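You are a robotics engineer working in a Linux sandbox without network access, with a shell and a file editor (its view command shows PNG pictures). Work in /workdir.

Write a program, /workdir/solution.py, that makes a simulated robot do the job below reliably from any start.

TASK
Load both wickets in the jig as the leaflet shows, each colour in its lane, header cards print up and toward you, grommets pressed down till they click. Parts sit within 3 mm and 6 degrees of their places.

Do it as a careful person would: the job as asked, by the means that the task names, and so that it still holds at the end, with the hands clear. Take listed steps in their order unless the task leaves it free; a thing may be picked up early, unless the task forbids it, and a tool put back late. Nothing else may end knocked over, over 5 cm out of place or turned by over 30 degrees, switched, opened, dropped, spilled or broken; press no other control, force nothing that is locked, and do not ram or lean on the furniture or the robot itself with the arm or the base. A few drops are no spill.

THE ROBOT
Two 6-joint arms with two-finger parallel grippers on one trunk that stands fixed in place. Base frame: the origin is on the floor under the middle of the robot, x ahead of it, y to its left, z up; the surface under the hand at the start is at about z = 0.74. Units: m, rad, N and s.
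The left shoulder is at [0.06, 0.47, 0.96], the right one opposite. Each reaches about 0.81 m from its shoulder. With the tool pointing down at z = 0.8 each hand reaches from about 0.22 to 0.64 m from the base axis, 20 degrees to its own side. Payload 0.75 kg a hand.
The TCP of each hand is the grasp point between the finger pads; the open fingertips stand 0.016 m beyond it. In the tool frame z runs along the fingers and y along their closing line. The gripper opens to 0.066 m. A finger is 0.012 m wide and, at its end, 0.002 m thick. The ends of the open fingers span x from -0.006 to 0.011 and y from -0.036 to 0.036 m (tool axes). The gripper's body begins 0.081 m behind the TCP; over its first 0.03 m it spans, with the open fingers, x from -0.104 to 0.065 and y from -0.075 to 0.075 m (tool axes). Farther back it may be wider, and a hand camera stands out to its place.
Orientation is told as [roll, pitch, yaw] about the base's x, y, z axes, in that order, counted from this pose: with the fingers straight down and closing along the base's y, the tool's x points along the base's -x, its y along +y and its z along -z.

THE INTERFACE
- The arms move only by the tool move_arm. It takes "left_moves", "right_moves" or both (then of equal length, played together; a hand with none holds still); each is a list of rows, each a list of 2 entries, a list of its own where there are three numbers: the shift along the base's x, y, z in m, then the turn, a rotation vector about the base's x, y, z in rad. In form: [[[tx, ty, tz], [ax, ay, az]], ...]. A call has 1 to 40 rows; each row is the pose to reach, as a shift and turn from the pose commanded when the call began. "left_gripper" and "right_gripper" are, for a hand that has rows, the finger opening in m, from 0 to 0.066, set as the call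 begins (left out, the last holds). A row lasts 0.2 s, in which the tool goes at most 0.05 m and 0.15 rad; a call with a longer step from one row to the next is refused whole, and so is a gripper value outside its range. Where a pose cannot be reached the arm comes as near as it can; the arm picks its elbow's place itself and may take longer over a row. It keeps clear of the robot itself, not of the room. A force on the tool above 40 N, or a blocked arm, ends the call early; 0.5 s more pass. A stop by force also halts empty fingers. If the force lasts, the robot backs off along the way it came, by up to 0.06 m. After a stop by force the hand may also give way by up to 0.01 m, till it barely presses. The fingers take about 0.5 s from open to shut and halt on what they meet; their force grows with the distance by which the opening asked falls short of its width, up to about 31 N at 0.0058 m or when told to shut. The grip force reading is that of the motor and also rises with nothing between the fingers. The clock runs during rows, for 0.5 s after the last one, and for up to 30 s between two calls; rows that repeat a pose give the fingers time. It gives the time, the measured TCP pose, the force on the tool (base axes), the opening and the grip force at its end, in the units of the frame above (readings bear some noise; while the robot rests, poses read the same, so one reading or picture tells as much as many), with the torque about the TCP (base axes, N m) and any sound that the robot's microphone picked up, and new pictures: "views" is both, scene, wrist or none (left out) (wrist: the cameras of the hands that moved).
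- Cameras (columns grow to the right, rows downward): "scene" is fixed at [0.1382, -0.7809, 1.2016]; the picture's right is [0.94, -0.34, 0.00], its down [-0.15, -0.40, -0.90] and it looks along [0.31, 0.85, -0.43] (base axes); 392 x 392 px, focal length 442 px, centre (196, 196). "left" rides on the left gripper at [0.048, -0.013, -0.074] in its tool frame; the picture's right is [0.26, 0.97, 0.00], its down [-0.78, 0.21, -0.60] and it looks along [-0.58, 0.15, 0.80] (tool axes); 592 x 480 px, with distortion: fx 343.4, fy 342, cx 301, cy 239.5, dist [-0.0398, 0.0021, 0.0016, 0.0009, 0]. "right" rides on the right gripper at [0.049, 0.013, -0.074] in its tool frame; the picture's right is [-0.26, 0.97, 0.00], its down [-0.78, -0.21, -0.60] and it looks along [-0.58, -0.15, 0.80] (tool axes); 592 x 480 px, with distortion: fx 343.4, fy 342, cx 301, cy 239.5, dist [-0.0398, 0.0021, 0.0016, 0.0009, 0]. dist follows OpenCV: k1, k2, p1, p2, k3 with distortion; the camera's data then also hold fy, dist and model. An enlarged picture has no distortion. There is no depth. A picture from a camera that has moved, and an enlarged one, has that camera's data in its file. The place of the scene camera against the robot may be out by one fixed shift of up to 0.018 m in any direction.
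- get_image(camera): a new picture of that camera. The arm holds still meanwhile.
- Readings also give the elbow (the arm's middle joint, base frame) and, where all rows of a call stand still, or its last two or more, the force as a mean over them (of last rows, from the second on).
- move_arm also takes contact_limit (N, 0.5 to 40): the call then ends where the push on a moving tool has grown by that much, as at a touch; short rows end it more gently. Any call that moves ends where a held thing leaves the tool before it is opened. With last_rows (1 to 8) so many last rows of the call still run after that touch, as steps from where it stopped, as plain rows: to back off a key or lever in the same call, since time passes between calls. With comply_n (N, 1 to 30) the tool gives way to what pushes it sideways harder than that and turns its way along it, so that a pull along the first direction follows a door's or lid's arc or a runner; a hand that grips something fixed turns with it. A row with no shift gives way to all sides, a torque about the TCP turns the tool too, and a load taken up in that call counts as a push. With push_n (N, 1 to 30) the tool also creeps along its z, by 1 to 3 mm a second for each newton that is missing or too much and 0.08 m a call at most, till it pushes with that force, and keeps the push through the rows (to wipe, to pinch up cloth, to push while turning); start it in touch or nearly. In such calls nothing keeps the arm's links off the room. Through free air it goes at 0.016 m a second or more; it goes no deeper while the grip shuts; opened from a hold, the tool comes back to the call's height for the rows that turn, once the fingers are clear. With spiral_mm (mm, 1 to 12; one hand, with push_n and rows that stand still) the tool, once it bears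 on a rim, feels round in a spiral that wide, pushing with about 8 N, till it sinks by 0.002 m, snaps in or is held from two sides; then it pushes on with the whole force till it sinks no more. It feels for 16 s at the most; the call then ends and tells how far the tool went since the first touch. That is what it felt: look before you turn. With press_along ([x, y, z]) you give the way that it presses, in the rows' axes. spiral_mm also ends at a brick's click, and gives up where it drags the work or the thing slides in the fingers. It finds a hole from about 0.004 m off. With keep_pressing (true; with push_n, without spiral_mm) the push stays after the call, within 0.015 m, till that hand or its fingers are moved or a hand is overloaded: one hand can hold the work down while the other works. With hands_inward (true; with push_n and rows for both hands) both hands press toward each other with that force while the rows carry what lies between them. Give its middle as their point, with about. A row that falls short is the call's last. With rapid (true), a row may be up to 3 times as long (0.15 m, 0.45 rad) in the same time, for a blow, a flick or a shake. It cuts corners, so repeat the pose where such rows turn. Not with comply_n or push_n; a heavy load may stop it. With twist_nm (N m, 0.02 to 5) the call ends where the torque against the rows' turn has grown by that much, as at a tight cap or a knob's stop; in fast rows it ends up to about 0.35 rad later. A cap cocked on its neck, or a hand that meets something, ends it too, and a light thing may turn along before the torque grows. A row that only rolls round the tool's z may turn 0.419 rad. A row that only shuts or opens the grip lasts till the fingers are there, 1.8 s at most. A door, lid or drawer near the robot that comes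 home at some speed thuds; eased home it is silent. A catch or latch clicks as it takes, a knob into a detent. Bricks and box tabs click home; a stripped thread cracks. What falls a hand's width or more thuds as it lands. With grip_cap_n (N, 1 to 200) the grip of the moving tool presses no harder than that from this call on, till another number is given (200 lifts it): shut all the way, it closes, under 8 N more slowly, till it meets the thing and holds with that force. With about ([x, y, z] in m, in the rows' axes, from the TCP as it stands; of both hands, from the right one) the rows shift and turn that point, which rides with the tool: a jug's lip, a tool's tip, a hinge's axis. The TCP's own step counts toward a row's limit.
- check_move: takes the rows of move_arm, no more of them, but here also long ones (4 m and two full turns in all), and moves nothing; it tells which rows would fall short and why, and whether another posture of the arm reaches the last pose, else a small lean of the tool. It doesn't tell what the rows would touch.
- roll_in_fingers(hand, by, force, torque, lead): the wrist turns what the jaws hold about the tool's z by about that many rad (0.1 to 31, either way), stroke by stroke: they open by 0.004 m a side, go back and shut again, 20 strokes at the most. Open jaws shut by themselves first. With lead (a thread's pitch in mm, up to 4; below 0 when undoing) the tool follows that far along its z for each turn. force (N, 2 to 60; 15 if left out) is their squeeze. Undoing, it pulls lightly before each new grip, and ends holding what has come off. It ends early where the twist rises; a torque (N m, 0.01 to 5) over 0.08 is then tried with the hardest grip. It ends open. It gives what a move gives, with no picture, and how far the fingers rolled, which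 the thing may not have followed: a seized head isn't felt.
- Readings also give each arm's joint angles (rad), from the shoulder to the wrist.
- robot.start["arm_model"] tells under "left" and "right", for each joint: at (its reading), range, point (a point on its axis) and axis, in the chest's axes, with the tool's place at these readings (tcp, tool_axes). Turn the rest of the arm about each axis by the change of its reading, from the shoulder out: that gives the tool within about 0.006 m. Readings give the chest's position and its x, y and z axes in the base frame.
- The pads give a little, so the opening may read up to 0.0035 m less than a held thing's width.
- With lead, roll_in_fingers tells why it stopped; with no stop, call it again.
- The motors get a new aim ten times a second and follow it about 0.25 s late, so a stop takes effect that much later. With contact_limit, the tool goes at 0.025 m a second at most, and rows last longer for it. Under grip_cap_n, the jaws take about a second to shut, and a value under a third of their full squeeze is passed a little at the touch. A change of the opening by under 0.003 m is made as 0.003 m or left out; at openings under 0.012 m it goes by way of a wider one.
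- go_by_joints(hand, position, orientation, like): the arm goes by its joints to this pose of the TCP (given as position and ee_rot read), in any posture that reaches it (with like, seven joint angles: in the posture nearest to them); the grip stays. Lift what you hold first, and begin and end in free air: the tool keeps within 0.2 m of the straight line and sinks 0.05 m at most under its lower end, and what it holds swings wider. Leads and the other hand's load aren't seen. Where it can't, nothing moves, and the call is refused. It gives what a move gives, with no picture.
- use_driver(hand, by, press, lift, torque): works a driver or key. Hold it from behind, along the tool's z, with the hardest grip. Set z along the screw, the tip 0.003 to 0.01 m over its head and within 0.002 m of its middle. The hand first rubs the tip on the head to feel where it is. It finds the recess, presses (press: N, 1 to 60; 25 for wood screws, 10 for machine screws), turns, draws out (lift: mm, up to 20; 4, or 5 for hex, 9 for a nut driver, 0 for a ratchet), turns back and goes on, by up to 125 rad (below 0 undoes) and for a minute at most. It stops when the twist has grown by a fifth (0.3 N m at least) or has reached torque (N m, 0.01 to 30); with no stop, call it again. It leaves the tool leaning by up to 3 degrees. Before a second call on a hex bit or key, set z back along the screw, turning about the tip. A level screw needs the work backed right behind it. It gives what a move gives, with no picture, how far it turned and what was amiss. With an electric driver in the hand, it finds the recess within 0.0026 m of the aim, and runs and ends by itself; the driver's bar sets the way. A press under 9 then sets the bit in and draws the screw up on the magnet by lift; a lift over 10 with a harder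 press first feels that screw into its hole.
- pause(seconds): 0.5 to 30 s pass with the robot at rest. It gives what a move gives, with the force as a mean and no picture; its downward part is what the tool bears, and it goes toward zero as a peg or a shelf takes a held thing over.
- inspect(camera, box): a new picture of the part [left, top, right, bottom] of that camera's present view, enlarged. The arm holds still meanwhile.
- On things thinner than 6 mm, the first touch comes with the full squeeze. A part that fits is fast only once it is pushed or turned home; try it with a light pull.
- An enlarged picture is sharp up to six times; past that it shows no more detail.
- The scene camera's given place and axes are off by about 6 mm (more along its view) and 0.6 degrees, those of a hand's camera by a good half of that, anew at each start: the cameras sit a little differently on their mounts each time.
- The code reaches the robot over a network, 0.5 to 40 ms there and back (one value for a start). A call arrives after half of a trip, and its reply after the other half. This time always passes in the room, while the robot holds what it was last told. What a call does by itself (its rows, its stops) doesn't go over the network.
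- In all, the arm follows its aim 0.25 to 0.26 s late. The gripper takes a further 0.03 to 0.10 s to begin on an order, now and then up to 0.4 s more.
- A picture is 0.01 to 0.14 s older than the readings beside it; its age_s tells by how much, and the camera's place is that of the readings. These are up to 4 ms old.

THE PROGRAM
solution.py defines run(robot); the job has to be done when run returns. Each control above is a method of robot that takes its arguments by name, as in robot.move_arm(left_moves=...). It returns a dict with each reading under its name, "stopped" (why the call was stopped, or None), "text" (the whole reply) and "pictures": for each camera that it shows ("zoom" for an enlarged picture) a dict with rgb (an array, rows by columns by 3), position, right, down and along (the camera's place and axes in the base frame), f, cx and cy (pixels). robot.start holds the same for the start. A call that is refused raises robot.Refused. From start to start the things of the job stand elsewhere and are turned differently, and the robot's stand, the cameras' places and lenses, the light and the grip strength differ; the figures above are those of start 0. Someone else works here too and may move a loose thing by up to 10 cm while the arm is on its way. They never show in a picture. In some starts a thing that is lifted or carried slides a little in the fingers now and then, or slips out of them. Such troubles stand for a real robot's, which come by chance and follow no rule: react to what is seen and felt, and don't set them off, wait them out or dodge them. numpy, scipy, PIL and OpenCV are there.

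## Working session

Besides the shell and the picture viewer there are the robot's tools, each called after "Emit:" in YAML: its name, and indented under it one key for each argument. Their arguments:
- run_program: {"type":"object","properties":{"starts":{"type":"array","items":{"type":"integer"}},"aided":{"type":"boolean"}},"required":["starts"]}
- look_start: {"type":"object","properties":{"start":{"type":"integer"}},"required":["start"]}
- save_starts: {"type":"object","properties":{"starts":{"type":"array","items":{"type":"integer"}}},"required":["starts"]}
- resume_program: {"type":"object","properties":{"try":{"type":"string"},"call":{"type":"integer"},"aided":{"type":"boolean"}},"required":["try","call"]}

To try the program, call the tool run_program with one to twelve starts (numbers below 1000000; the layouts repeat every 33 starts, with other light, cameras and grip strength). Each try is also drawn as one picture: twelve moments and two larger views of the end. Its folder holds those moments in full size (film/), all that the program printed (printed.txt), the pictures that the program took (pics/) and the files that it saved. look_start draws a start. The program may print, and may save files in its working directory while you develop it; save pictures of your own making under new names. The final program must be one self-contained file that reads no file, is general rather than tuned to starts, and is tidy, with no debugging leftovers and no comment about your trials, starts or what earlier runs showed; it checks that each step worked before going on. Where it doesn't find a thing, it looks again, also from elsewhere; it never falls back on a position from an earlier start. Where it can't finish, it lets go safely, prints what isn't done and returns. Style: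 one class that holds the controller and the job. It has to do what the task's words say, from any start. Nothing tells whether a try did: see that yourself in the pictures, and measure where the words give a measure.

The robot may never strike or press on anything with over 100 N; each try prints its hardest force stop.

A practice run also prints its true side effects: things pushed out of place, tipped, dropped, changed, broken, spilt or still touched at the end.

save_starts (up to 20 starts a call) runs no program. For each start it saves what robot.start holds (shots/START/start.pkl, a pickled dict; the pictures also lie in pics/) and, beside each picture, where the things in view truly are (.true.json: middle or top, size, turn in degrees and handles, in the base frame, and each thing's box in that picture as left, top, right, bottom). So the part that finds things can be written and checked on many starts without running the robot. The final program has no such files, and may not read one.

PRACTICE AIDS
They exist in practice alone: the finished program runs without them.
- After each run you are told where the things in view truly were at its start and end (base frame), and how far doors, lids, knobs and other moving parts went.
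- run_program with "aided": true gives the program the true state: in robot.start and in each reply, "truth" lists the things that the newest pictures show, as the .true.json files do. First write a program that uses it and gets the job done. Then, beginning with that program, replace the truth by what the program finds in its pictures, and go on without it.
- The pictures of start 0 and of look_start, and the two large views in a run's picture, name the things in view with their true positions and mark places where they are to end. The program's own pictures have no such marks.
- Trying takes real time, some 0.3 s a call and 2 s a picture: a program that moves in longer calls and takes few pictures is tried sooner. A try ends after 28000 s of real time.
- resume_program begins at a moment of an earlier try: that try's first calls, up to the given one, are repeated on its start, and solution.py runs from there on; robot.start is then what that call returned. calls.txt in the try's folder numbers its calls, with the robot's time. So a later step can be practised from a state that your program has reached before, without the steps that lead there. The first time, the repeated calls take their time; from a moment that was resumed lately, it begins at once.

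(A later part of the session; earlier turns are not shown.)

```bash
cd /workdir; sed -n 1580,1967p dev/core.py
```

```text
        self.let_go(arm)
        for other in light:
            spheres = self.part_spheres(other.kind, np.eye(4))
            if self.clearance(other.pose[None], spheres, solids_of([thing]), floor=-1) < 0:
                self.forget(other)
        self.confirm(arm, thing, 0.01)

    def pick(self, route):
        """Takes a part up and measures how it sits in the fingers."""
        self.grasp(route)
        self.rise(route.arm, 0.035, 0.005)
        self.check_grip(route.arm, self.look(route.arm))

    def check_grip(self, arm, view):
        """Measures how the held part sits in the fingers; where it has slid far, the fit is repeated from there.

        The least slip is believed unless a greater one fits clearly better, since distances show poorly.
        """
        thing, tool = arm.held, self.tool(arm, view.q)
        wire, rubber = thing.kind == "wicket", thing.kind == "grommet"
        force = self.reply[arm.side + "_grip_force"] * rubber
        for _ in range(3):
            squash = inverse(arm.grip) @ np.diag([1, 1 - SQUASH * force, 1, 1]) @ arm.grip
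            slips = [(spread, tool @ frame(TIP)) for spread in (STEADY, COCKED if rubber else SLID)]
            if wire:  # held by one leg, it most likely twists about that
                pinch = thing.pose @ frame((0, 0, apply(inverse(arm.grip), TIP)[2]))
                slips.insert(0 if arm.width < LEG_Y else 2, (TWISTED, pinch))
            fits = [self.locate(thing.kind, thing.pose @ squash, [view], *slip, [thing]) for slip in slips]
            scores = [(fit.support - 0.5) * min(fit.count / max(fits[0].count, 1), 1) for fit in fits]
            fit = fits[0] if scores[0] + (0.06 if wire else 0.02) > max(scores) else fits[np.argmax(scores)]
            if fit.support < 0.5:
                raise Trouble(f"the {thing.kind} doesn't show in the fingers")
            last, thing.pose = thing.pose, fit.pose @ np.linalg.inv(squash)
            arm.grip, slip = inverse(tool) @ thing.pose, twist(inverse(last) @ thing.pose)
            if fit is fits[0] or length(slip[:3]) < 0.005 and length(slip[3:]) < 0.07:
                return

    def lower(self, arm, pose):
        """Brings the held part to just over a pose, as near as the fingertips allow. Tells how far it fell short."""
        tips = apply(pose @ inverse(arm.grip), finger_blocks(arm.opening)[:2].reshape(-1, 3))
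        bottom = apply(pose, corners(BOXES[arm.held.kind]))[:, 2].min()
        pose = raised(pose, max(bottom - tips[:, 2].min(), 0)) @ inverse(arm.grip)
        middle = apply(arm.grip, BOXES[arm.held.kind].mean(0))
        self.glide(arm, raised(pose, 0.003), 0.004)
        for _ in range(6):
            self.trim(arm, pose, middle, 0.0007, 5)
            if self.miss(arm, pose, middle)[2] > -0.002:
                break
            self.nod(arm, -0.002)
        return -self.miss(arm, pose, middle)[2]

    def press(self, arm, pose):
        """Pushes the held grommet down on its line, harder step by step, and tells whether it snapped home."""
        point, snaps = arm.grip[:3, 3], self.snaps
        push = -2 * self.jacobian(arm, arm.q, point)[2] / STIFFNESS  # 2 N more
        self.set_fingers(arm, 0)
        for _ in range(20):
            self.follow(arm, [arm.command + push + self.correction(arm, pose, point)] * 2, 0.004)
            if self.snaps > snaps or self.reply[arm.side + "_wrist_force"][2] > 32:
                break
        arm.ways = np.zeros(6)
        self.follow(arm, [arm.q + self.lead(arm.q, arm.ways)] * 2, 0.01)
        self.trim(arm, pose, point, 0.0005, 6)
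        return self.snaps > snaps

    def let_go(self, arm):
        """Opens the fingers and draws them up clear of the part."""
        arm.held = None
        self.set_fingers(arm, self.gape(arm.opening + 0.002))
        self.nod(arm, 0.006)
        self.rise(arm, 0.045)
        self.set_fingers(arm, self.widest(self.tool(arm), min(arm.opening, OPEN)))

    def put_down(self, arm, spot):
        """Puts the held part down at a free spot."""
        self.go_over(arm, raised(spot, 0.03) @ inverse(arm.grip))
        with suppress(Trouble):
            self.check_grip(arm, self.look(arm))
        self.settle(arm, raised(spot, 0.012) @ inverse(arm.grip))
        self.lower(arm, spot)
        thing = arm.held
        self.let_go(arm)
        thing.pose, thing.astray = spot, True
        self.confirm(arm, thing, 0.002)

    def set_aside(self, arm):
        """Puts the held part down wherever it can be taken up afresh."""
        thing, solids = arm.held, self.solids(without=[arm.held])
        upright = thing.kind in FLAT or thing.kind == "grommet" and thing.pose[2, 2] > 0.7
        attitude = seats(thing.kind)[0] if upright else thing.pose
        spots, costs = self.spots(thing.kind, grounded(thing.kind, attitude), solids)
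        hold = Record(poses=inverse(arm.grip)[None], widths=np.array([arm.opening]))
        costs += self.strain(arm, thing.kind, spots, hold, solids)[:, 0]
        if np.min(costs, initial=np.inf) == np.inf:
            costs = length(spots[:, :3, 3] - thing.pose[:3, 3])
        self.rise(arm, max(0.1 - thing.pose[2, 3], 0))
        self.put_down(arm, spots[costs.argmin()])

    def measure_wicket(self, lane, view):
        """Measures how a wicket stands in its slot, from all views since it was last touched."""
        lane.views.append(view)
        guess, spread = lane.wicket.pose, (0.0007, 0.0005, 0.0007, 0.02, 0.04, 0.02)
        fit = self.locate("wicket", guess, lane.views, spread, guess, [lane.wicket])
        if fit.support > 0.5 and fit.count > 10:
            lane.wicket.pose = fit.pose

    def mouth(self, place, way):
        """The pose at which a part begins to go onto the legs or into the slot."""
        if place.kind == "wicket":
            return raised(place.pose, JIG_TOP - SLOT_FLOOR) @ way
        wicket = place.lane.wicket.pose
        turn = wrap(2 * heading(wicket)) / 2
        leg = (place.pose[1, 3] - place.lane.y) * np.sign(wicket[1, 1])
        return frame(apply(wicket, (0, leg, BOXES["wicket"][1, 2])), (0, 0, turn)) @ way

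    def aim(self, arm, place, way):
        """Holds the part where the camera sees it beside its target, measures both, and gives the mouth."""
        kind, mouth = place.kind, self.mouth(place, way)
        ahead = -(mouth @ inverse(arm.grip))[:3, 0] * (1, 1, 0)
        ahead /= length(ahead)
        if kind in FLAT:
            height = max(mouth[2, 3] - 0.014 - BOXES[kind][1, 2], place.pose[2, 3] + 0.012)
            beside = frame((0, 0, height - mouth[2, 3]) - 0.032 * ahead) @ mouth
        else:
            beside = frame(0.014 * ahead + (0, 0, 0.008)) @ mouth
        self.go_over(arm, raised(beside, mouth[2, 3] + 0.02 - beside[2, 3]) @ inverse(arm.grip))
        self.settle(arm, beside @ inverse(arm.grip))
        view = self.look(arm)
        self.check_grip(arm, view)
        if kind == "wicket":
            spread = (0.001, 0.001, 0.0007, 0.002, 0.002, 0.003)
            fit = self.locate("jig", np.eye(4), [view], spread, mouth, self.of_kind("jig"))
            return fit.pose @ mouth if fit.support > 0.6 else mouth
        self.measure_wicket(place.lane, view)
        mouth = self.mouth(place, way)
        self.rise(arm, mouth[2, 3] + 0.012 - arm.held.pose[2, 3])
        return mouth

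    def thread(self, arm, mouth, depth):
        """Feeds the held part so deep through its mouth in short steps, on its line till it is guided or stalls."""
        pose, point = mouth @ inverse(arm.grip), arm.grip[:3, 3]
        self.settle(arm, raised(pose, 0.008), point)
        arc = arm.base[:3, :3] @ self.jacobian(arm, arm.q, point)[:3, 1]
        aimed = np.inf
        for _ in range(24):
            height = -self.miss(arm, pose, point)[2]
            if height < -depth or height > aimed + 0.009:
                return
            aimed = min(aimed, height) - 0.002
            if height > -0.002:
                line = frame(arc / arc[2] * (height + 0.001)) @ pose
                self.trim(arm, line, point, 0.0005 + 0.1 * max(height - 0.002, 0), 8 if height > 0.001 else 1)
            self.nod(arm, -0.002)

    def insert(self, arm, place, way):
        """Threads the held part onto the legs or into the slot.

        Where it stalls, the height of the touch tells how far the camera misjudged its distance, and it
        is tried again, a little to each side. A wicket's distance is so unsure that it has to go down fully.
        A grommet that a stall has cocked in the fingers is given up, to be taken afresh.
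        """
        wire, rubber, bias = place.kind == "wicket", place.kind == "grommet", np.zeros(3)
        depth, doubt = (0.011, 0.007) if wire else (0.006, 0 if rubber else 0.003)
        turned = [(0, 0, 1), (0, 0, -1)] if wire else []
        offsets = [(0, 0, 0), (0, 0, 0), *turned, (1, 0, 0), (-1, 0, 0), (0, 1, 0), (0, -1, 0), (2, 0, 0), (-2, 0, 0)]
        for _ in offsets:
            mouth, (ahead, aside, turn) = self.aim(arm, place, way), offsets[place.stalls % len(offsets)]
            offset = 0.0013 * self.tool(arm)[:3, :2] @ (ahead, aside) * (1, 1, 0)
            self.thread(arm, frame(bias + offset) @ mouth @ spin(2, 0.07 * turn), depth + max(bias[2], 0))
            place.lane.views = []
            view = self.look(arm)
            self.check_grip(arm, view)
            height, sight = (arm.held.pose - mouth)[2, 3], (arm.held.pose - view.camera)[:3, 3]
            if height < min(bias[2], 0) - 0.75 * depth and not (wire and self.lower(arm, place.pose @ way) > 0.008):
                return
            bias = sight / min(sight[2], -0.05) * np.clip(height + 0.0007, -doubt, doubt)
            place.stalls += 1
            self.nod(arm, 0.012)
            self.rise(arm, 0.012)
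            if rubber and arm.held.pose[2, 2] < np.cos(0.08):
                break
        raise Trouble(f"the {place.kind} doesn't go in")

    @staticmethod
    def is_threaded(thing, place):
        """Whether a part is on the legs, or in the slot, of an open place."""
        top = JIG_TOP - 0.003 if place.kind == "wicket" else LEG_TOP - 0.007
        play = 0.005 if place.kind == "grommet" else 0.007
        return (thing.kind == place.kind and not place.thing and thing.pose[2, 3] < top
                and thing.pose[2, 2] > 0.9 and length((thing.pose - place.pose)[:2, 3]) < play)

    @staticmethod
    def misfit(thing, place):
        """How far a part's middle is from where it belongs."""
        return length(middle_of(thing.kind, thing.pose) - middle_of(place.kind, place.pose))

    def seat(self, arm, place):
        """Lowers the threaded part home, presses a grommet till it snaps, lets go, and measures how it sits."""
        thing, poses = arm.held, place.pose @ self.ways(place.kind)
        pose = poses[np.argmin(abs(wrap(heading(poses) - heading(thing.pose))))]
        self.lower(arm, pose)
        if thing.kind == "grommet" and not thing.snapped:
            thing.snapped = self.press(arm, pose @ inverse(arm.grip))
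        self.let_go(arm)
        thing.pose, place.tries = pose, place.tries + 1
        views = [self.look(arm), self.look_at(arm, middle_of(thing.kind, pose), 0.18, -0.7 * arm.outward, 0.1)]
        place.lane.views = [view for view in views if view]
        fit = self.fit_anyhow(thing.kind, pose, place.lane.views, 0.003 if thing.kind == "wicket" else 0.0015, [thing])
        if fit.support > 0.4:
            thing.pose = fit.pose
        elif not thing.snapped:
            self.forget(thing)
            raise Trouble(f"the {thing.kind} doesn't show in its place")
        if thing.kind == "wicket":
            place.lane.wicket = thing
        home = self.misfit(thing, place) < 0.0025 and thing.snapped == (thing.kind == "grommet")
        if home or place.tries >= 3:
            thing.placed, place.thing = True, thing

    # ---------------------------------------------------------------- the job

    def read_lanes(self, views):
        """Lays out the places of all parts in the leaflet's order; the labels tell each lane's colour."""
        def blueness(y):
            shares = grid(np.linspace(0.1, 0.9, 5), np.linspace(0.1, 0.9, 9), [0])
            spots = LABEL[0] + shares * (LABEL[1] - LABEL[0]) + (0, y, 0)
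            return sum(values_at(view, self.likeness(view, "blue") - self.likeness(view, "pink"), spots).sum()
                       for view in views)

        blue = max((LANE_Y, -LANE_Y), key=blueness)
        self.lanes = [Record(y=y, colour=colour, wicket=None, views=[]) for y, colour in zip((blue, -blue), WADS)]
        self.places, height = [], SLOT_FLOOR
        for layer in ("wicket", "backing", "wad", "wad", "header", "grommet"):
            for lane, leg in product(self.lanes, (LEG_Y, -LEG_Y) if layer == "grommet" else (0,)):
                kind = lane.colour if layer == "wad" else layer
                pose = frame((0, lane.y + leg, height))
                self.places.append(Record(kind=kind, lane=lane, pose=pose, thing=None, stalls=0, tries=0))
            height = JIG_TOP if layer == "wicket" else height + BOXES[kind][1, 2]

    def get_ready(self):
        """Calibrates both arms and finds all things."""
        views = []
        for arm in self.arms:
            self.anchor(arm)
        for arm in self.arms:
            views += self.prepare_arm(arm) + self.overview(arm)
        self.add("pedestal", self.arms[0].base @ frame((0, 0, TABLE_Z)))
        self.read_lanes(views)
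        self.find_leaflet(views)
        for y in (0, 0.15, -0.15):
            if not self.of_kind("leaflet"):
                views += self.look_round(np.array([0.1, y, 0]), 0.4, 0)
                self.find_leaflet(views)
        self.survey(views, TABLE, self.missing())
        self.check_holders()

    def recover(self):
        """Frees the hands after a trouble."""
        for arm in self.arms:
            if arm.held and arm.opening < arm.width / 2:
                self.lose(arm)
            if arm.held and not any(self.is_threaded(arm.held, place) for place in self.places):
                self.set_aside(arm)
            elif arm.opening < OPEN - 0.003:
                self.let_go(arm)

    def persist(self, step, *arguments):
        """Repeats a step till it tells that it is done; a posture in which it went wrong is shunned from then on."""
        for _ in range(20):
            try:
                self.recover()
                self.search()
                if step(*arguments):
                    return
            except self.failures as trouble:
                print("Trouble:", trouble)
                self.active.shunned.append(self.active.q)
        raise Trouble("too many troubles")

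    def free(self, thing):
        """Brings a part that can't be taken to its place from where it lies into a better position."""
        route = self.grasp_for(thing, self.makeshift_holds(thing), self.solids(without=[thing]))
        light = [other for other in self.loose("grommet") if other is not thing]
        for shift in self.ways_out(thing, self.solids(without=[thing, *light])) if route.cost > LAST_RESORT else ():
            stroke = self.stroke(thing, shift)
            if stroke.cost < np.inf:
                return self.shove(stroke, light)
        self.pick(route)
        self.set_aside(route.arm)

    def turn_over(self, thing):
        """Tips a header that lies print down past its edge and lets it fall on its other face."""
        kind, holds, solids = thing.kind, self.holds(thing.kind), self.solids(without=[thing])
        spots, cramped = self.spots(kind, seats(kind)[0], solids)
        spots = spots[np.argsort(cramped)[:400]] @ inverse(seats(kind)[0])
        spots = np.concatenate([raised(spots, height) @ grounded(kind, spin(1, tilt))
                                for height, tilt in product((0.015, 0.04), (1.9, -1.9))])
        picks = [self.strain(arm, kind, thing.pose[None], holds, solids)[0] for arm in self.arms]
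        costs = np.array([pick + self.strain(arm, kind, spots, holds, solids, 0.2, 1.3)
                          for arm, pick in zip(self.arms, picks)])
        if costs.min() == np.inf:
            return self.free(thing)
        arm, spot, hold = np.unravel_index(np.argmin(costs + 40 * spots[:, 2, 3:]), costs.shape)
        self.pick(Record(cost=costs.min(), arm=self.arms[arm], thing=thing,
                         hold=holds.poses[hold], width=holds.widths[hold]))
        self.put_down(self.arms[arm], spots[spot])

    def fetch_grommet(self):
        """Brings one far grommet near. True when there is none."""
        route = self.far_grommet()
        if route:
            self.pick(route)
            self.put_down(route.arm, route.spot)
        return not route

    def fill(self, place):
        """Does the next step toward having a part in a place. True when it is in."""
        for thing in self.loose(place.kind):
            if self.is_threaded(thing, place):
                if thing.kind in FLAT and self.misfit(thing, place) < 0.002:  # it has slipped right into its place
                    thing.placed, place.thing = True, thing
                else:
                    route = self.grasp_for(thing, self.holds(thing.kind), self.solids(without=[thing]))
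                    self.grasp(route)
                    self.seat(route.arm, place)
                return thing.placed
        route = self.choose(place)
        if route.thing.blank:
            self.turn_over(route.thing)
        elif route.cost == np.inf:
            self.free(route.thing)
        elif route.spot is None:
            self.pick(route)
            self.insert(route.arm, place, route.way)
            self.seat(route.arm, place)
        else:
            self.pick(route)
            self.put_down(route.arm, route.spot)
        return route.thing.placed

    def review(self):
        """Measures the uppermost parts, the headers and the grommets, once more."""
        for lane in self.lanes:
            target = np.array([-0.01, lane.y, 0.06])
            views = [self.look_at(self.nearest_arm(target), target, 0.2, yaw, -0.1) for yaw in (-0.6, 0.6)]
            views = [view for view in views if view]
            for place in self.places[-6:]:
                if place.lane is lane and views:
                    fit = self.fit_anyhow(place.kind, place.thing.pose, views, 0.0007, [place.thing])
                    if fit.support > 0.7 and fit.count > 30:
                        place.thing.pose = fit.pose
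                    elif fit.support < 0.3 and fit.count > 30:
                        place.thing = None

    def report(self):
        """Prints what isn't done."""
        faults = [] if self.places else ["nothing is loaded"]
        for place in self.places:
            name = f"the {place.kind} at height {place.pose[2, 3]:.3f} m in the {place.lane.colour} lane"
            if not place.thing:
                faults.append(f"{name} is missing")
            elif self.misfit(place.thing, place) > 0.003:
                faults.append(f"{name} is {1000 * self.misfit(place.thing, place):.0f} mm off")
            elif place.kind == "grommet" and not place.thing.snapped:
                faults.append(f"{name} didn't click")
        print("Not done: " + "; ".join(faults) if faults else "Done: both wickets are loaded.")

    def run(self):
        """Does the whole job and takes the hands away."""
        try:
            self.get_ready()
            for place in self.places:
                if place.kind != "grommet":
                    self.persist(self.fetch_grommet)
                self.persist(self.fill, place)
            self.review()
        except self.failures as trouble:
            print("Giving up:", trouble)
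            with suppress(*self.failures):
                self.recover()
        for arm in self.arms:
            with suppress(*self.failures):
                self.park(arm)
        self.report()


def run(robot):
    WicketLoader(robot).run()
```

```bash
cd /workdir; cat dev/e14.py; ls runs/066_start18; cut -c1-220 runs/066_start18/dev.txt | grep -n -i -E "trouble|stopped|drop|DROP|placed" | head -100
```

```text
VERBOSE = ()
class Enough(BaseException): pass
def experiment(job):
    job.verbose = False; old = job.recover; job.patience = 60; todo = set(globals().get('TODO', range(2, 10)))
    r = np.random.default_rng(int(1e4 * abs(job.robot.start['left_position'][0])))
    thread, lower = job.thread, job.lower; mark = [None, 0, 0]
    def recover():
        done = sum(bool(p.thing) for p in job.places)
        if mark[0] != done: mark[:] = done, len(LINES), job.patience
        if sum('SHOVE' in x or x.startswith('Trouble') for x in LINES[mark[1]:]) > 7 or job.places[max(globals().get('TODO', [9]))].thing: raise Enough
        job.patience = min(job.patience, 6) if mark[2] > 6 else job.patience
        if not job.patience and job.missing(): raise Enough
        if LINES and LINES[-1].startswith('Trouble: dropped'): job.patience = 6
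        old()
    def drop(arm, how):
        print('  [%d] DROP' % job.n(), how, arm.held.kind, (arm.held.pose[:3, 3] * 1e3).round(1))
        job.set_fingers(arm, min(arm.opening + 0.008, 0.0625)); job.lose(arm); raise Trouble('dropped')
    def my_thread(arm, mouth, depth):
        if job.at in todo:
            todo.remove(job.at); how = r.choice(list('AABBCD'))
            if how in 'AD':
                off = r.uniform(-1, 1, 3) * (0.005, 0.003, 0.002) if how == 'A' else r.uniform((-0.025, -0.003, 0), (-0.005, 0.003, 0.004))
                job.settle(arm, frame(off) @ raised(mouth, 0.008) @ inverse(arm.grip), arm.grip[:3, 3])
            elif how == 'B': thread(arm, mouth, r.uniform(-0.004, 0.005))
            else:
                thread(arm, mouth, depth); job.rise(arm, -r.uniform(0, 0.012), 0.004)
            drop(arm, how)
        thread(arm, mouth, depth)
    job.recover = recover; job.thread = my_thread
    with suppress(Enough): job.run()
    job.robot.get_image(camera='scene')
calls.txt
dev.txt
film
film.png
log.pkl
pics
printed.txt
solution.py
8:  [220] DROP A backing [ 2.5 49.9 96.5]
9:Trouble: dropped
15:  [273] DROP C backing [ -1.9 -54.3  78.5]
16:Trouble: dropped
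21:  [311] DROP A blue [ 2.8 55.  96.6]
22:Trouble: dropped
30:Trouble: the blue isn't where it was
36:  [448] STOPPED stopped in row 9 (left hand): the arm was blocked; the commanded pose is now the measured one
37:Trouble: the left arm was stopped: stopped in row 9 (left hand): the arm was blocked; the commanded pose is now the measured one
39:  [450] STOPPED stopped in row 5 (left hand): the force on the tool passed its limit at 40 N (the readings are from after the stop); the commanded pose is now the measured one
40:Trouble: the left arm was stopped: stopped in row 5 (left hand): the force on the tool passed its limit at 40 N (the readings are from after the stop); the commanded pose is now the measured one
42:  [452] STOPPED stopped in row 4 (left hand): the force on the tool passed its limit at 40 N (the readings are from after the stop); the commanded pose is now the measured one
43:Trouble: the left arm was stopped: stopped in row 4 (left hand): the force on the tool passed its limit at 40 N (the readings are from after the stop); the commanded pose is now the measured one
45:  [454] STOPPED stopped in row 5 (left hand): the force on the tool passed its limit at 40 N (the readings are from after the stop); the commanded pose is now the measured one
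46:Trouble: the left arm was stopped: stopped in row 5 (left hand): the force on the tool passed its limit at 40 N (the readings are from after the stop); the commanded pose is now the measured one
49:  [501] DROP B pink [ -0.6 -52.4  81.7]
50:Trouble: dropped
55:  [542] DROP A blue [ 5.3 49.7 96.7]
56:Trouble: dropped
64:  [626] DROP D pink [-15.7 -50.1  97. ]
65:Trouble: dropped
75:  [724] DROP B header [ 0.3 52.3 86.8]
76:Trouble: dropped
86:  [803] DROP B header [ -1.5 -53.5  82.2]
87:Trouble: dropped
```

```bash
cd /workdir; cut -c1-260 runs/066_start18/dev.txt; sed -n 440,460p runs/066_start18/calls.txt | cut -c1-260
```

```text
[76] PICK wick l c0.6 y-0 l15 at(1,0,68)
  [121] thread x25 (-2.0 0.9 -11.8)
  [135] seated [-0.1  0.4  0.6] s0.91 true[ 0. -0. -1.] y-1 t0 
[135] PICK wick r c3.1 y45 l25 at(1,-15,50)
  [187] thread x27 (-1.8 -1.9 -13.5)
  [200] seated [ 0.2 -0.2  0.4] s0.94 true[-0.  0. -0.] y0 t0 
[200] PICK back l c0.6 y-0 l-5 at(-77,0,-2)
  [220] DROP A backing [ 2.5 49.9 96.5]
Trouble: dropped
  [231] best_fit backing 50s #92 0.66 0.53 0.67 0.53 0.65 0.53 0.50 0.49 0.53 0.44 0.46 0.50 0.41 0.43 0.19 0.19 -> 0.67
  [237] best_fit backing 32s #108 0.70 0.59 0.70 0.59 0.70 0.59 0.46 0.49 0.40 0.41 -> 0.70
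  [237] FOUND backing [-75.  52.  28.] y0 t0 true[-1.  0. -0.] y0 t0
[237] PICK back r c2.1 y-0 l20 at(-92,0,-0)
  [272] thread x15 (-0.8 -2.9 -8.1)
  [273] DROP C backing [ -1.9 -54.3  78.5]
Trouble: dropped
  [285] best_fit backing 43s #126 0.79 0.62 0.77 0.62 0.78 0.61 0.47 0.48 0.43 0.42 0.47 0.51 0.24 0.10 0.42 0.42 -> 0.79
  [291] best_fit backing 43s #142 0.75 0.62 0.74 0.62 0.73 0.61 0.51 0.50 0.42 0.36 0.46 0.52 -> 0.75
  [291] FOUND backing [-76. -53.  28.] y1 t0 true[-0. -0.  0.] y1 t0
[291] PICK blue l c1.0 y-0 l5 at(-77,0,4)
  [311] DROP A blue [ 2.8 55.  96.6]
Trouble: dropped
  [322] best_fit blue 24s #162 0.31 0.33 0.98 0.70 0.46 0.39 0.35 0.42 0.98 0.70 0.98 0.70 0.51 0.59 -> 0.98
  [328] best_fit blue 24s #176 0.34 0.16 1.00 0.72 0.47 0.40 0.99 0.72 1.00 0.72 -> 1.00
  [328] FOUND blue [-78.  52.  62.] y0 t16 true[ 0.  0. -0.] y0 t16
[328] PICK AGAIN blue
  [371] lower x32 (0.0 -0.7 19.9) [0.1, -3.6, 24.7]
  [378] seated [ 0.6 -3.2  3. ] s0.43 true[-3.  1. 21.] y-1 t15 
[378] PICK AGAIN blue
Trouble: the blue isn't where it was
  [387] best_fit blue 49s #191 0.43 0.37 1.00 0.74 0.44 0.40 0.33 0.41 1.00 0.74 1.00 0.75 0.55 0.64 -> 1.00
  [393] best_fit blue 18s #205 0.70 0.43 0.98 0.71 0.53 0.43 0.98 0.72 0.98 0.71 -> 0.98
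  [393] FOUND blue [-78.  50.  61.] y0 t15 true[-1.  0. -0.] y-1 t15
[393] PICK AGAIN blue
  [442] lower x37 (-0.5 -1.4 19.4) [-8.0, -4.5, 29.9]
  [448] STOPPED stopped in row 9 (left hand): the arm was blocked; the commanded pose is now the measured one
Trouble: the left arm was stopped: stopped in row 9 (left hand): the arm was blocked; the commanded pose is now the measured one
[449] PICK pink r c2.8 y-0 l25 at(-92,0,6)
  [450] STOPPED stopped in row 5 (left hand): the force on the tool passed its limit at 40 N (the readings are from after the stop); the commanded pose is now the measured one
Trouble: the left arm was stopped: stopped in row 5 (left hand): the force on the tool passed its limit at 40 N (the readings are from after the stop); the commanded pose is now the measured one
[451] PICK pink r c2.8 y-0 l25 at(-92,0,6)
  [452] STOPPED stopped in row 4 (left hand): the force on the tool passed its limit at 40 N (the readings are from after the stop); the commanded pose is now the measured one
Trouble: the left arm was stopped: stopped in row 4 (left hand): the force on the tool passed its limit at 40 N (the readings are from after the stop); the commanded pose is now the measured one
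[453] PICK pink r c2.8 y-0 l25 at(-92,0,6)
  [454] STOPPED stopped in row 5 (left hand): the force on the tool passed its limit at 40 N (the readings are from after the stop); the commanded pose is now the measured one
Trouble: the left arm was stopped: stopped in row 5 (left hand): the force on the tool passed its limit at 40 N (the readings are from after the stop); the commanded pose is now the measured one
[455] PICK pink r c2.8 y-0 l25 at(-92,0,6)
  [501] thread x26 (0.2 -0.6 -4.8)
  [501] DROP B pink [ -0.6 -52.4  81.7]
Trouble: dropped
  [513] best_fit pink 40s #225 1.00 0.12 1.00 0.12 1.00 0.17 0.16 1.00 0.04 0.25 0.25 0.30 0.56 0.15 0.24 0.22 -> 1.00
  [519] best_fit pink 27s #241 0.99 0.49 0.99 0.49 0.99 0.48 0.38 0.30 0.48 0.44 0.19 0.27 -> 0.99
  [519] FOUND pink [-78. -53.  37.] y1 t0 true[0. 0. 0.] y1 t0
[519] PICK blue l c1.1 y-0 l-20 at(-77,0,6)
  [542] DROP A blue [ 5.3 49.7 96.7]
Trouble: dropped
  [553] best_fit blue 48s #261 0.35 0.14 0.93 0.71 0.38 0.34 0.28 0.35 0.26 0.27 0.93 0.71 0.34 0.24 0.29 0.21 -> 0.93
  [559] best_fit blue 17s #277 0.21 0.32 0.98 0.67 0.36 0.31 0.28 0.38 0.98 0.67 -> 0.98
  [559] FOUND blue [-73.  50.  74.] y-0 t15 true[0. 0. 1.] y0 t15
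[559] PICK blue l c2.1 y-0 l20 at(-92,0,6)
  [588] thread x12 (-0.4 1.0 -6.9)
  [601] seated [-0.   0.3 -0.3] s0.89 true[ 0. -0.  0.] y0 t0 
[601] PICK pink r c4.5 y-0 l10 at(-92,0,5)
  [626] DROP D pink [-15.7 -50.1  97. ]
Trouble: dropped
  [638] best_fit pink 38s #305 0.81 0.44 0.84 0.43 0.97 0.91 0.36 0.86 0.91 0.96 0.96 0.91 0.97 0.46 0.43 0.40 -> 0.97
  [644] best_fit pink 15s #321 0.70 0.52 0.71 0.52 0.99 0.80 0.99 0.79 -> 0.99
  [644] FOUND pink [-96. -52.  51.] y1 t0 true[ 1. -0.  0.] y1 t0
[644] PICK pink l c0.8 y-0 l10 at(-77,0,5)
  [673] thread x12 (-0.6 1.2 -9.1)
  [687] seated [ 0.7  0.7 -0.5] s0.90 true[-1.  0.  1.] y0 t0 
[687] PICK head l c1.0 y-0 l-0 at(-1,0,-2)
  [692] PRINT 0.065 1.00
  [724] thread x13 (-0.6 -0.2 0.2)
  [724] DROP B header [ 0.3 52.3 86.8]
Trouble: dropped
  [735] best_fit header 12s #347 0.85 0.61 0.85 0.61 0.88 0.61 0.49 0.41 0.21 0.24 0.17 0.23 -> 0.88
  [741] best_fit header 5s #359 0.81 0.48 0.79 0.48 0.82 0.47 0.28 0.30 0.26 0.24 -> 0.82
  [741] FOUND header [-4. 52. 60.] y-2 t0 true[-0.  1.  0.] y-2 t0
[741] PICK head r c5.3 y-0 l15 at(-1,0,-1) VIA(-175,-168,0,-30)
  [747] PRINT 0.119 1.00
  [756] put_down (-174.9 -167.8 0.0|0.0 0.0 -30.2)
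[766] PICK head l c1.7 y-0 l20 at(-1,0,-0)
  [771] PRINT 0.077 1.00
  [803] thread x16 (-1.4 -1.8 -4.5)
  [803] DROP B header [ -1.5 -53.5  82.2]
Trouble: dropped
  [814] best_fit header 8s #384 0.80 0.56 0.80 0.61 0.83 0.65 0.54 0.63 -> 0.63
  [820] best_fit header 6s #392 0.86 0.49 0.90 0.49 0.86 0.50 0.45 0.42 -> 0.90
  [820] FOUND header [ -5. -51.  60.] y-0 t0 true[-0.  0. -0.] y0 t0
440 772.5 s move_arm
441 773.4 s move_arm
442 774.3 s move_arm
443 775.6 s move_arm
444 777.0 s move_arm
445 779.3 s move_arm
446 780.4 s move_arm
447 781.1 s move_arm
448 783.4 s move_arm
449 784.2 s go_by_joints
450 786.7 s move_arm
451 787.5 s go_by_joints
452 789.8 s move_arm
453 790.5 s go_by_joints
454 792.9 s move_arm
455 793.6 s go_by_joints
456 799.0 s move_arm
457 799.9 s move_arm
458 803.6 s move_arm
459 805.1 s move_arm
460 805.9 s move_arm
```

```bash
cd /workdir; cut -c1-260 runs/066_start25/dev.txt
```

```text
[75] PICK grom r c6.8 y15 l25 at(0,0,6) VIA(-6,-147,0,1)
  [91] put_down (-5.7 -147.3 0.0|0.0 0.0 1.1)
[106] PICK wick l c1.9 y-0 l25 at(1,0,50)
  [147] thread x20 (-0.3 0.8 -12.0)
  [161] seated [ 0.5 -0.1 -0.6] s0.90 true[-0.  0.  1.] y0 t0 
[161] PICK wick r c0.5 y-0 l10 at(0,0,68)
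  [213] thread x30 (-2.9 -0.6 -11.9)
  [226] seated [ 0.6  0.1 -0.2] s0.91 true[-1. -0.  0.] y0 t0 
[226] PICK back l c1.3 y-0 l5 at(-77,0,-2)
  [245] DROP D backing [-24.7  54.8  94.5]
Trouble: dropped
  [256] best_fit backing 55s #101 0.58 0.48 0.64 0.48 0.87 0.66 0.87 0.63 0.54 0.56 0.86 0.65 0.87 0.64 -> 0.87
  [262] best_fit backing 29s #115 0.64 0.51 0.61 0.51 0.83 0.67 0.57 0.56 0.82 0.68 -> 0.83
  [262] FOUND backing [-103.   56.   28.] y-0 t0 true[-0. -1. -0.] y0 t0
[262] PICK back r c1.6 y-0 l15 at(-77,0,-1)
  [302] thread x20 (-0.1 -0.8 -7.0)
  [313] seated [-0.5 -0.1 -0.5] s0.81 true[-0. -1.  0.] y0 t0 
[313] PICK back r c1.3 y-0 l-15 at(-77,0,-1)
  [348] thread x16 (-1.5 -0.7 -7.0)
  [349] DROP C backing [  0.3 -51.9  73.2]
Trouble: dropped
  [360] best_fit backing 67s #143 0.77 0.62 0.77 0.62 0.74 0.59 0.75 0.60 0.47 0.50 0.55 0.55 0.43 0.37 -> 0.77
  [366] best_fit backing 16s #157 0.77 0.55 0.66 0.54 0.65 0.54 0.45 0.53 -> 0.77
  [366] FOUND backing [-76. -51.  29.] y-1 t0 true[-1.  0. -1.] y-1 t0
[366] PICK blue l c1.3 y-0 l15 at(-77,0,5)
  [388] DROP A blue [ 4.7 51.2 94.9]
Trouble: dropped
  [399] best_fit blue 37s #173 0.38 0.06 0.97 0.68 0.41 0.36 0.35 0.25 0.96 0.68 0.97 0.68 0.38 0.28 -> 0.97
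  [405] best_fit blue 28s #187 0.21 0.09 0.95 0.69 0.35 0.25 0.18 0.14 0.95 0.69 0.63 0.46 -> 0.95
  [405] FOUND blue [-76.  51.  62.] y0 t16 true[-0.  1.  1.] y0 t16
[405] PICK AGAIN blue
  [432] lower x14 (0.4 1.0 22.1) [-2.3, -4.4, 20.0]
Trouble: the blue doesn't show in its place
  [446] best_fit blue 26s #203 0.56 0.44 0.92 0.68 0.54 0.43 0.70 0.91 0.92 0.73 0.48 0.66 -> 0.92
  [452] best_fit blue 19s #215 0.44 0.31 0.92 0.67 0.43 0.32 0.33 0.20 0.25 0.33 0.92 0.71 0.60 0.93 0.66 0.47 -> 0.93
  [452] FOUND blue [-78.  54.  60.] y0 t15 true[-0.  0.  1.] y0 t15
[452] PICK AGAIN blue
  [497] lower x30 (0.1 0.3 21.0) [6.1, 9.3, 13.6]
  [503] STOPPED stopped in row 8 (right hand): the force on the tool passed its limit at 40 N (the readings are from after the stop); the commanded pose is now the measured one
Trouble: the right arm was stopped: stopped in row 8 (right hand): the force on the tool passed its limit at 40 N (the readings are from after the stop); the commanded pose is now the measured one
[504] PICK pink r c0.6 y-0 l5 at(-77,0,4)
  [505] STOPPED stopped in row 4 (right hand): the force on the tool passed its limit at 45 N (the readings are from after the stop); the commanded pose is now the measured one
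Trouble: the right arm was stopped: stopped in row 4 (right hand): the force on the tool passed its limit at 45 N (the readings are from after the stop); the commanded pose is now the measured one
[506] PICK pink r c0.7 y-0 l10 at(-77,0,5)
  [507] STOPPED stopped in row 4 (right hand): the force on the tool passed its limit at 58 N (the readings are from after the stop); the commanded pose is now the measured one
Trouble: the right arm was stopped: stopped in row 4 (right hand): the force on the tool passed its limit at 58 N (the readings are from after the stop); the commanded pose is now the measured one
[508] PICK pink r c0.9 y-0 l15 at(-77,0,5)
  [528] DROP D pink [-22.1 -51.5  96.8]
Trouble: dropped
  [539] best_fit pink 38s #241 0.92 0.46 0.93 0.46 0.96 0.54 0.99 0.55 0.57 0.96 0.96 0.54 0.99 0.50 -> 0.99
  [545] best_fit pink 20s #255 0.83 0.48 0.80 0.48 0.96 0.59 0.96 0.59 -> 0.96
  [545] FOUND pink [-99. -51.  37.] y0 t0 true[-1. -1.  0.] y0 t0
[545] PICK pink r c1.4 y-0 l25 at(-77,0,6)
  [584] thread x21 (-0.5 -2.0 -6.8)
  [599] seated [ 0.1 -0.9 -0.3] s0.90 true[-0. -0.  0.] y0 t0 
[599] PICK blue l c3.4 y-0 l-10 at(-122,0,5)
  [631] thread x12 (0.4 0.2 -0.9)
  [631] DROP B blue [ 0.9 52.6 85.7]
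Trouble: dropped
  [642] best_fit blue 32s #281 1.00 0.45 1.00 0.47 1.00 0.46 0.51 0.47 0.43 0.39 0.43 0.39 0.56 0.44 0.21 0.05 -> 1.00
  [648] best_fit blue 21s #297 0.99 0.74 0.99 0.74 0.99 0.74 0.52 0.75 0.50 0.48 0.51 0.47 0.57 0.60 -> 0.99
  [648] FOUND blue [-77.  54.  51.] y-1 t0 true[-0. -0.  0.] y-1 t0
[648] PICK AGAIN blue
  [675] seated [-0.4  0.7 -0.5] s0.97 true[-1.  0.  1.] y1 t0 
[675] PICK pink r c3.0 y-0 l-15 at(-92,0,5)
  [715] thread x18 (-1.1 -0.3 -6.6)
  [715] DROP B pink [ -0.1 -52.3  79.7]
Trouble: dropped
  [726] best_fit pink 34s #322 1.00 0.49 0.99 0.51 0.99 0.48 0.25 0.43 0.49 0.58 0.39 0.32 0.36 0.41 0.37 0.28 -> 0.99
  [732] best_fit pink 27s #338 1.00 0.58 1.00 0.59 1.00 0.59 0.40 0.49 0.48 0.38 0.71 0.53 -> 1.00
  [732] FOUND pink [-75. -53.  51.] y0 t0 true[-1. -0.  0.] y0 t0
[732] PICK head l c2.6 y-0 l20 at(-1,0,-0)
  [739] PRINT 0.093 1.00
  [756] DROP A header [ 3.7 50.8 98.3]
Trouble: dropped
  [767] best_fit header 10s #358 0.70 0.65 0.57 0.51 0.54 0.69 0.78 0.62 0.64 0.49 0.52 0.52 -> 0.78
  [773] best_fit header 7s #370 0.50 0.58 0.60 0.49 0.46 0.57 0.79 0.92 -> 0.92
  [773] FOUND header [-7. 51. 78.] y0 t68 true[-0.  0.  0.] y1 t68
[773] PICK head r c7.2 y-0 l-30 at(-1,0,1) VIA(-133,-187,0,129)
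  [780] PRINT 0.031 0.67
  [791] put_down (-132.8 -186.7 0.0|0.0 0.0 128.7)
[806] PICK head r c2.6 y-0 l25 at(-1,0,0)
  [810] PRINT 0.218 1.00
  [851] thread x23 (-1.5 -1.4 -7.6)
  [864] seated [-0.6 -0.2 -0.2] s0.89 true[-0.  0.  0.] y0 t0 
[864] PICK head r c1.2 y-0 l10 at(-1,0,-1)
  [868] PRINT 0.162 1.00
  [882] DROP D header [ -8.1 -50.4  99.6]
Trouble: dropped
  [893] best_fit header 10s #403 0.97 0.47 0.96 0.44 0.67 0.47 0.93 0.53 -> 0.93
  [899] best_fit header 5s #411 0.53 0.59 0.73 0.59 0.71 0.60 0.94 0.60 -> 0.94
  [899] FOUND header [-14. -51.  75.] y-1 t48 true[-1.  1.  0.] y0 t47
[899] PICK head r c3.5 y-0 l-5 at(-1,0,-2)
  [903] PRINT 0.010 0.54
  [935] thread x19 (-2.0 -1.1 -8.3)
  [947] seated [-0.1 -0.2 -0.4] s0.91 true[0. 0. 0.] y0 t0 
```

```bash
cd /workdir; cat dev/calls.py; cat dev/harness.py; cat dev/lseq.py
```

```text
import pickle,sys,numpy as np
run,a,b=sys.argv[1],int(sys.argv[2]),int(sys.argv[3])
L=pickle.load(open(f'/workdir/runs/{run}/log.pkl','rb'))['log']
for i in range(a,b+1):
    name,k,r=L[i]
    side='left' if 'left_moves' in k or k.get('hand')=='left' else 'right'
    mv=k.get(side+'_moves')
    print(i,name[:4],side[0],len(mv) if mv else '',(np.array(mv[-1][0])*1e3).round(1) if mv else '',{x:y for x,y in k.items() if 'moves' not in x and x not in('hand','position','orientation','like')},(np.array(r[side+'_position'])*1e3).round(1),r[side+'_wrist_force'],round(r[side+'_gripper_width']*1e3,1),r[side+'_grip_force'],(r.get('stopped') or '')[:50])


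# ======================= DEV HARNESS =======================
import pickle, time, traceback, sys
np.set_printoptions(precision=4, suppress=True, linewidth=200)
class Tap:
    """logs all calls; pictures are stored in the run's pics folder anyway"""
    def __init__(s, robot):
        s._r = robot; s.start = robot.start; s.Refused = robot.Refused; s.log = [('start', {}, s.strip(robot.start))]
    def strip(s, r):
        d = dict(r); d['pictures'] = {k: {a: b for a, b in p.items() if a != 'rgb'} for k, p in r.get('pictures', {}).items()}
        return d
    def __getattr__(s, name):
        f = getattr(s._r, name)
        def g(**k):
            try: r = f(**k)
            except s.Refused as e:
                s.log.append((name, k, {'refused': str(e)})); print('REFUSED', name, e); raise
            s.log.append((name, k, s.strip(r)))
            if r.get('stopped'): print('  [%d] STOPPED' % (len(s.log) - 1), r['stopped'])
            odd = [x[:120] for x in r.get('text', '').split('\n') if x and not x.startswith(('left', 'right', 'chest', 'time', 'truth', 'stopped', 'stops so far', 'force stops', 'taken', 'heard: snap'))]
            if odd: print('  [%d] TEXT' % (len(s.log) - 1), odd)
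            return r
        return g
def draw(view, kind, pose, solids=np.zeros((0, 6, 4)), im=None, col=(0, 255, 0)):
    if im is None: im = np.ascontiguousarray(np.clip(view.image * (0.6 + 0.4 * view.free[..., None]), 0, 255).astype('u1'))
    P, D = WicketLoader.visible_edges(view, kind, pose, solids, 5)
    for u in project(view, apply(inverse(view.camera) @ pose, P)):
        if abs(u).max() < 2000: cv2.circle(im, (int(u[0] + .5), int(u[1] + .5)), 0, col, -1)
    return im
def desc(r):
    h=r.hold; x=-h[:3,0]; tip=apply(h,TIP)
    yaw=np.degrees(np.arctan2(-h[0,1],h[1,1])); lean=np.degrees(np.arcsin(x[2]))
    return '%s %s c%.1f y%.0f l%.0f at(%.0f,%.0f,%.0f)%s'%(r.thing.kind[:4],r.arm.side[0],r.cost,yaw,lean,*(tip*1e3),'' if r.spot is None else ' VIA(%.0f,%.0f,%.0f,%.0f)'%(*(r.spot[:3,3]*1e3),np.degrees(heading(r.spot))))
def six(T):
    d=twist(T); return '(%.1f %.1f %.1f|%.1f %.1f %.1f)'%(*(d[:3]*1e3),*np.degrees(d[3:]))
class Dev(WicketLoader):
    verbose = True
    fits = None
    def n(s): return len(s.robot.log) - 1
    def look(s, arm):
        v = super().look(arm); v.n = s.n(); return v
    def locate(s, kind, guess, views, spread, *a, **k):
        t = time.time(); f = super().locate(kind, guess, views, spread, *a, **k)
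        if s.fits is None: s.fits = []
        s.fits.append(dict(kind=kind, guess=guess, pose=f.pose, support=f.support, views=[(v.n, v.arm.side, v.camera.copy(), v.focal, v.centre) for v in views]))
        if s.verbose:
            print('  [%d] #%d %s %s s%.2f n%d c%.1f %s' % (s.n(), len(s.fits) - 1, sys._getframe(1).f_code.co_name[:9], kind[:4], f.support, f.count, f.colour, six(inverse(guess) @ f.pose)))
        return f
    def truth_of(s, thing):
        if getattr(s, 'slot', None) is None: s.slot = inverse(s.arms[0].base)[:3, 3]; s.slot = np.array([0.48 if s.slot[0] < 0.505 else 0.53, round(s.slot[1] / 0.05) * 0.05, 0.74])
        key = {'holder': 'holder', 'leaflet': 'leaflet', 'rest': 'rest'}.get(thing.kind, thing.kind)
        c = s.slot + middle_of(thing.kind, thing.pose)
        for l in s.robot.log[::-1]:
            if l[2].get('pictures'):
                T = [t for t in l[2].get('truth') or [] if key in t['name']]
                if T:
                    t = min(T, key=lambda t: length(c - t['centre'])); return 'true%s y%.0f t%.0f' % (((t['centre'] - c) * 1e3).round(), t['yaw'] + 90, t['tilt'])
                return ''
        return ''
    def add(s, kind, pose, astray=False):
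        t = super().add(kind, pose, astray)
        if astray: print('  [%d] FOUND' % s.n(), kind, (middle_of(kind, pose) * 1e3).round(), 'y%.0f t%.0f' % (np.degrees(heading(pose)), np.degrees(np.arccos(pose[2, 2]))), s.truth_of(t))
        return t
    def best_fit(s, kind, views, area):
        t = time.time(); n = len(s.fits or []); f = super().best_fit(kind, views, area)
        print('  [%d] best_fit %s %.0fs #%d' % (s.n(), kind, time.time() - t, n), ' '.join('%.2f' % f['support'] for f in s.fits[n:]), '-> %.2f' % f.support if f else '')
        s.extra = getattr(s, 'extra', None) or []
        s.extra.append(dict(kind=kind, area=area, views=[(v.n, v.arm.side, v.q, v.opening) for v in views], things=[dict(vars(t)) for t in s.things], places=[(p.kind, p.pose) for p in s.places if not p.thing],
                            arms=[{k: getattr(a, k) for k in ('base', 'offsets', 'mount', 'table_colour')} for a in s.arms]))
        return f
    def fill(s, place):
        s.verbose = place.kind in VERBOSE; s.at = [p is place for p in s.places].index(True)
        return super().fill(place)
    def travel(s, arm, goal, opening=None):
        drops = s.__dict__.setdefault('drops', {k: list(v) for k, v in globals().get('DROPS', {}).items()}); at = getattr(s, 'at', None)
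        if arm.held and drops.get(at):
            share = drops[at].pop(0); follow = s.follow
            def cut(arm, wp, stride, opening):
                wp = np.array(wp); path = np.vstack([np.linspace(a, b, 20) for a, b in zip(wp, wp[1:])])
                d = np.cumsum(np.append(0, length(np.diff(s.tool(arm, path)[:, :2, 3], axis=0)) + 1e-5))
                follow(arm, list(path[:max(2, np.searchsorted(d, share * d[-1]))][::5]), stride)
            s.follow = cut
            try: super().travel(arm, goal, opening)
            finally: del s.follow
            print('  [%d] DROP' % s.n(), arm.held.kind, (middle_of(arm.held.kind, arm.held.pose) * 1e3).round())
            s.set_fingers(arm, min(arm.opening + 0.012, OPEN)); s.set_fingers(arm, 0)
            raise Trouble('dropped')
        super().travel(arm, goal, opening)
    def grasp(s, r):
        print('[%d] PICK' % s.n(), desc(r) if hasattr(r, 'spot') else 'AGAIN ' + r.thing.kind); return super().grasp(r)
    def shows_print(s, view, header):
        r = super().shows_print(view, header)
        spots = grid(np.linspace(-0.016, -0.012, 5), np.linspace(-0.018, 0.018, 73), [BOXES["header"][1, 2]])
        pixels = project(view, apply(inverse(view.camera) @ header.pose, spots)).reshape(5, -1, 2)
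        shades = np.log(sample(view.image, pixels)[..., 0] + 4)
        print("  [%d] PRINT %.3f %.2f" % (s.n(), np.percentile(abs(shades - cv2.blur(shades, (9, 1))), 60), sample(view.free, pixels).mean()))
        if globals().get('FLIP') and not getattr(s, 'flipped', 0): s.flipped = 1; return False
        return r
    def put_down(s, arm, spot):
        print('  [%d] put_down' % s.n(), six(spot)); super().put_down(arm, spot)
    def shove(s, route, light):
        thing = route.thing; p = thing.pose; print('[%d] SHOVE' % s.n(), route.shift * 1e3); super().shove(route, light); print('  [%d] shoved' % s.n(), six(inverse(p) @ thing.pose))
    def seat(s, arm, place):
        t = arm.held; super().seat(arm, place); f = s.fits[-1]
        print('  [%d] seated' % s.n(), ((middle_of(t.kind, t.pose) - middle_of(t.kind, place.pose)) * 1e3).round(1), 's%.2f' % f['support'], s.truth_of(t), 'snap' * t.snapped)
    def thread(s, arm, mouth, depth):
        n = s.n(); super().thread(arm, mouth, depth)
        print('  [%d] thread x%d (%.1f %.1f %.1f)' % (s.n(), s.n() - n, *((arm.held.pose - mouth)[:3, 3] * 1e3)))
    def lower(s, arm, pose):
        n = s.n(); r = super().lower(arm, pose)
        if s.verbose or r > 0.003: print('  [%d] lower x%d (%.1f %.1f %.1f)' % (s.n(), s.n() - n, *((arm.held.pose - pose)[:3, 3] * 1e3)), s.reply[arm.side + '_wrist_force'])
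        return r
    def follow(s, arm, *a, **k):
        super().follow(arm, *a, **k); who = sys._getframe(1).f_code.co_name
        if s.verbose and who == 'press' or who == 'shove': print('  [%d] %s' % (s.n(), who), ((arm.held.pose[:3, 3] if arm.held else apply(s.tool(arm), TIP)) * 1e3).round(1), s.reply[arm.side + '_wrist_force'])
    def read(s, reply):
        r = super().read(reply)
        if sys._getframe(1).f_code.co_name == 'shove': print('  [%d] shove' % s.n(), (apply(s.tool(s.active), TIP) * 1e3).round(1), s.reply[s.active.side + '_wrist_force'])
        return r
    def set_fingers(s, arm, o, *a):
        super().set_fingers(arm, o, *a)
        if s.verbose and o == 0: print('  [%d] shut %.1f mm %.0f N' % (s.n(), arm.opening * 1e3, s.reply[arm.side + '_grip_force']))
_print = print; LINES = []
def print(*a):
    LINES.append(' '.join(map(str, a)))
    if len(a) == 2 and isinstance(a[1], Exception) and not isinstance(a[1], Trouble): LINES.append(traceback.format_exc())
def restore(tap):
    import base64, zlib
    states = [pickle.loads(zlib.decompress(base64.b64decode(x))) for x in STATE]
    state = min(states, key=lambda d: sum(length(a.q - np.array(tap.start[a.side + '_joint angles'])[a.joints] * a.signs) for a in d['arms']))
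    job = Dev.__new__(Dev); job.__dict__.update(state); job.robot = tap; job.failures = (Trouble, tap.Refused, ValueError, IndexError, cv2.error); job.drops = {}; job.flipped = 1
    for arm in job.arms: arm.rectify = Dev.describe_arm(arm.side, job.start0).rectify
    job.read(tap.start); job.get_ready = lambda: None
    fill = job.fill; job.fill = lambda place: bool(place.thing) or fill(place)
    return job
def run(robot):
    tap = Tap(robot); job = restore(tap) if 'STATE' in globals() else Dev(tap); t = time.time(); LINES.clear()
    try: experiment(job)
    except Exception: print(traceback.format_exc()); _print(LINES[-1][-600:])
    finally:
        if type(robot).__name__ == 'Fake': _print('\n'.join(LINES))
    _print('real %.0f s' % (time.time() - t), [x[:70] for x in LINES if x.startswith(('Trouble', 'Giving', 'Not done', 'Done'))][:8])
    if type(robot).__name__ != 'Fake':
        open('dev.txt', 'w').write('\n'.join(LINES) + '\n')
        pickle.dump(dict(log=tap.log, fits=job.fits, extra=getattr(job, 'extra', None)), open('log.pkl', 'wb'))
    return job
import sys; sys.path.insert(0,'/workdir/dev')
from replay import *
ims=[];W=int(os.environ.get('W',6)); s=float(os.environ.get('S',.36))
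for a in sys.argv[1:]:
    if '_' in a: run=a; continue
    N=names(run); lo,hi=map(int,a.split('-')) if '-' in a else (int(a),int(a))
    for n in [n for n in N if lo<=n<=hi]:
        cam=list(loadlog(run)['log'][n][2]['pictures'])[0]
        im=cv2.resize(picture(run,n,cam)[...,::-1],(int(592*s),int(480*s)),interpolation=cv2.INTER_AREA); cv2.putText(im,'%s:%d%s'%(run[-2:],n,cam[0]),(2,14),0,.5,(0,255,255),1); ims.append(im)
while len(ims)%W: ims.append(0*ims[0])
cv2.imwrite('/workdir/dev/t.png',np.vstack([np.hstack(ims[i:i+W]) for i in range(0,len(ims),W)])); print(len(ims))
```

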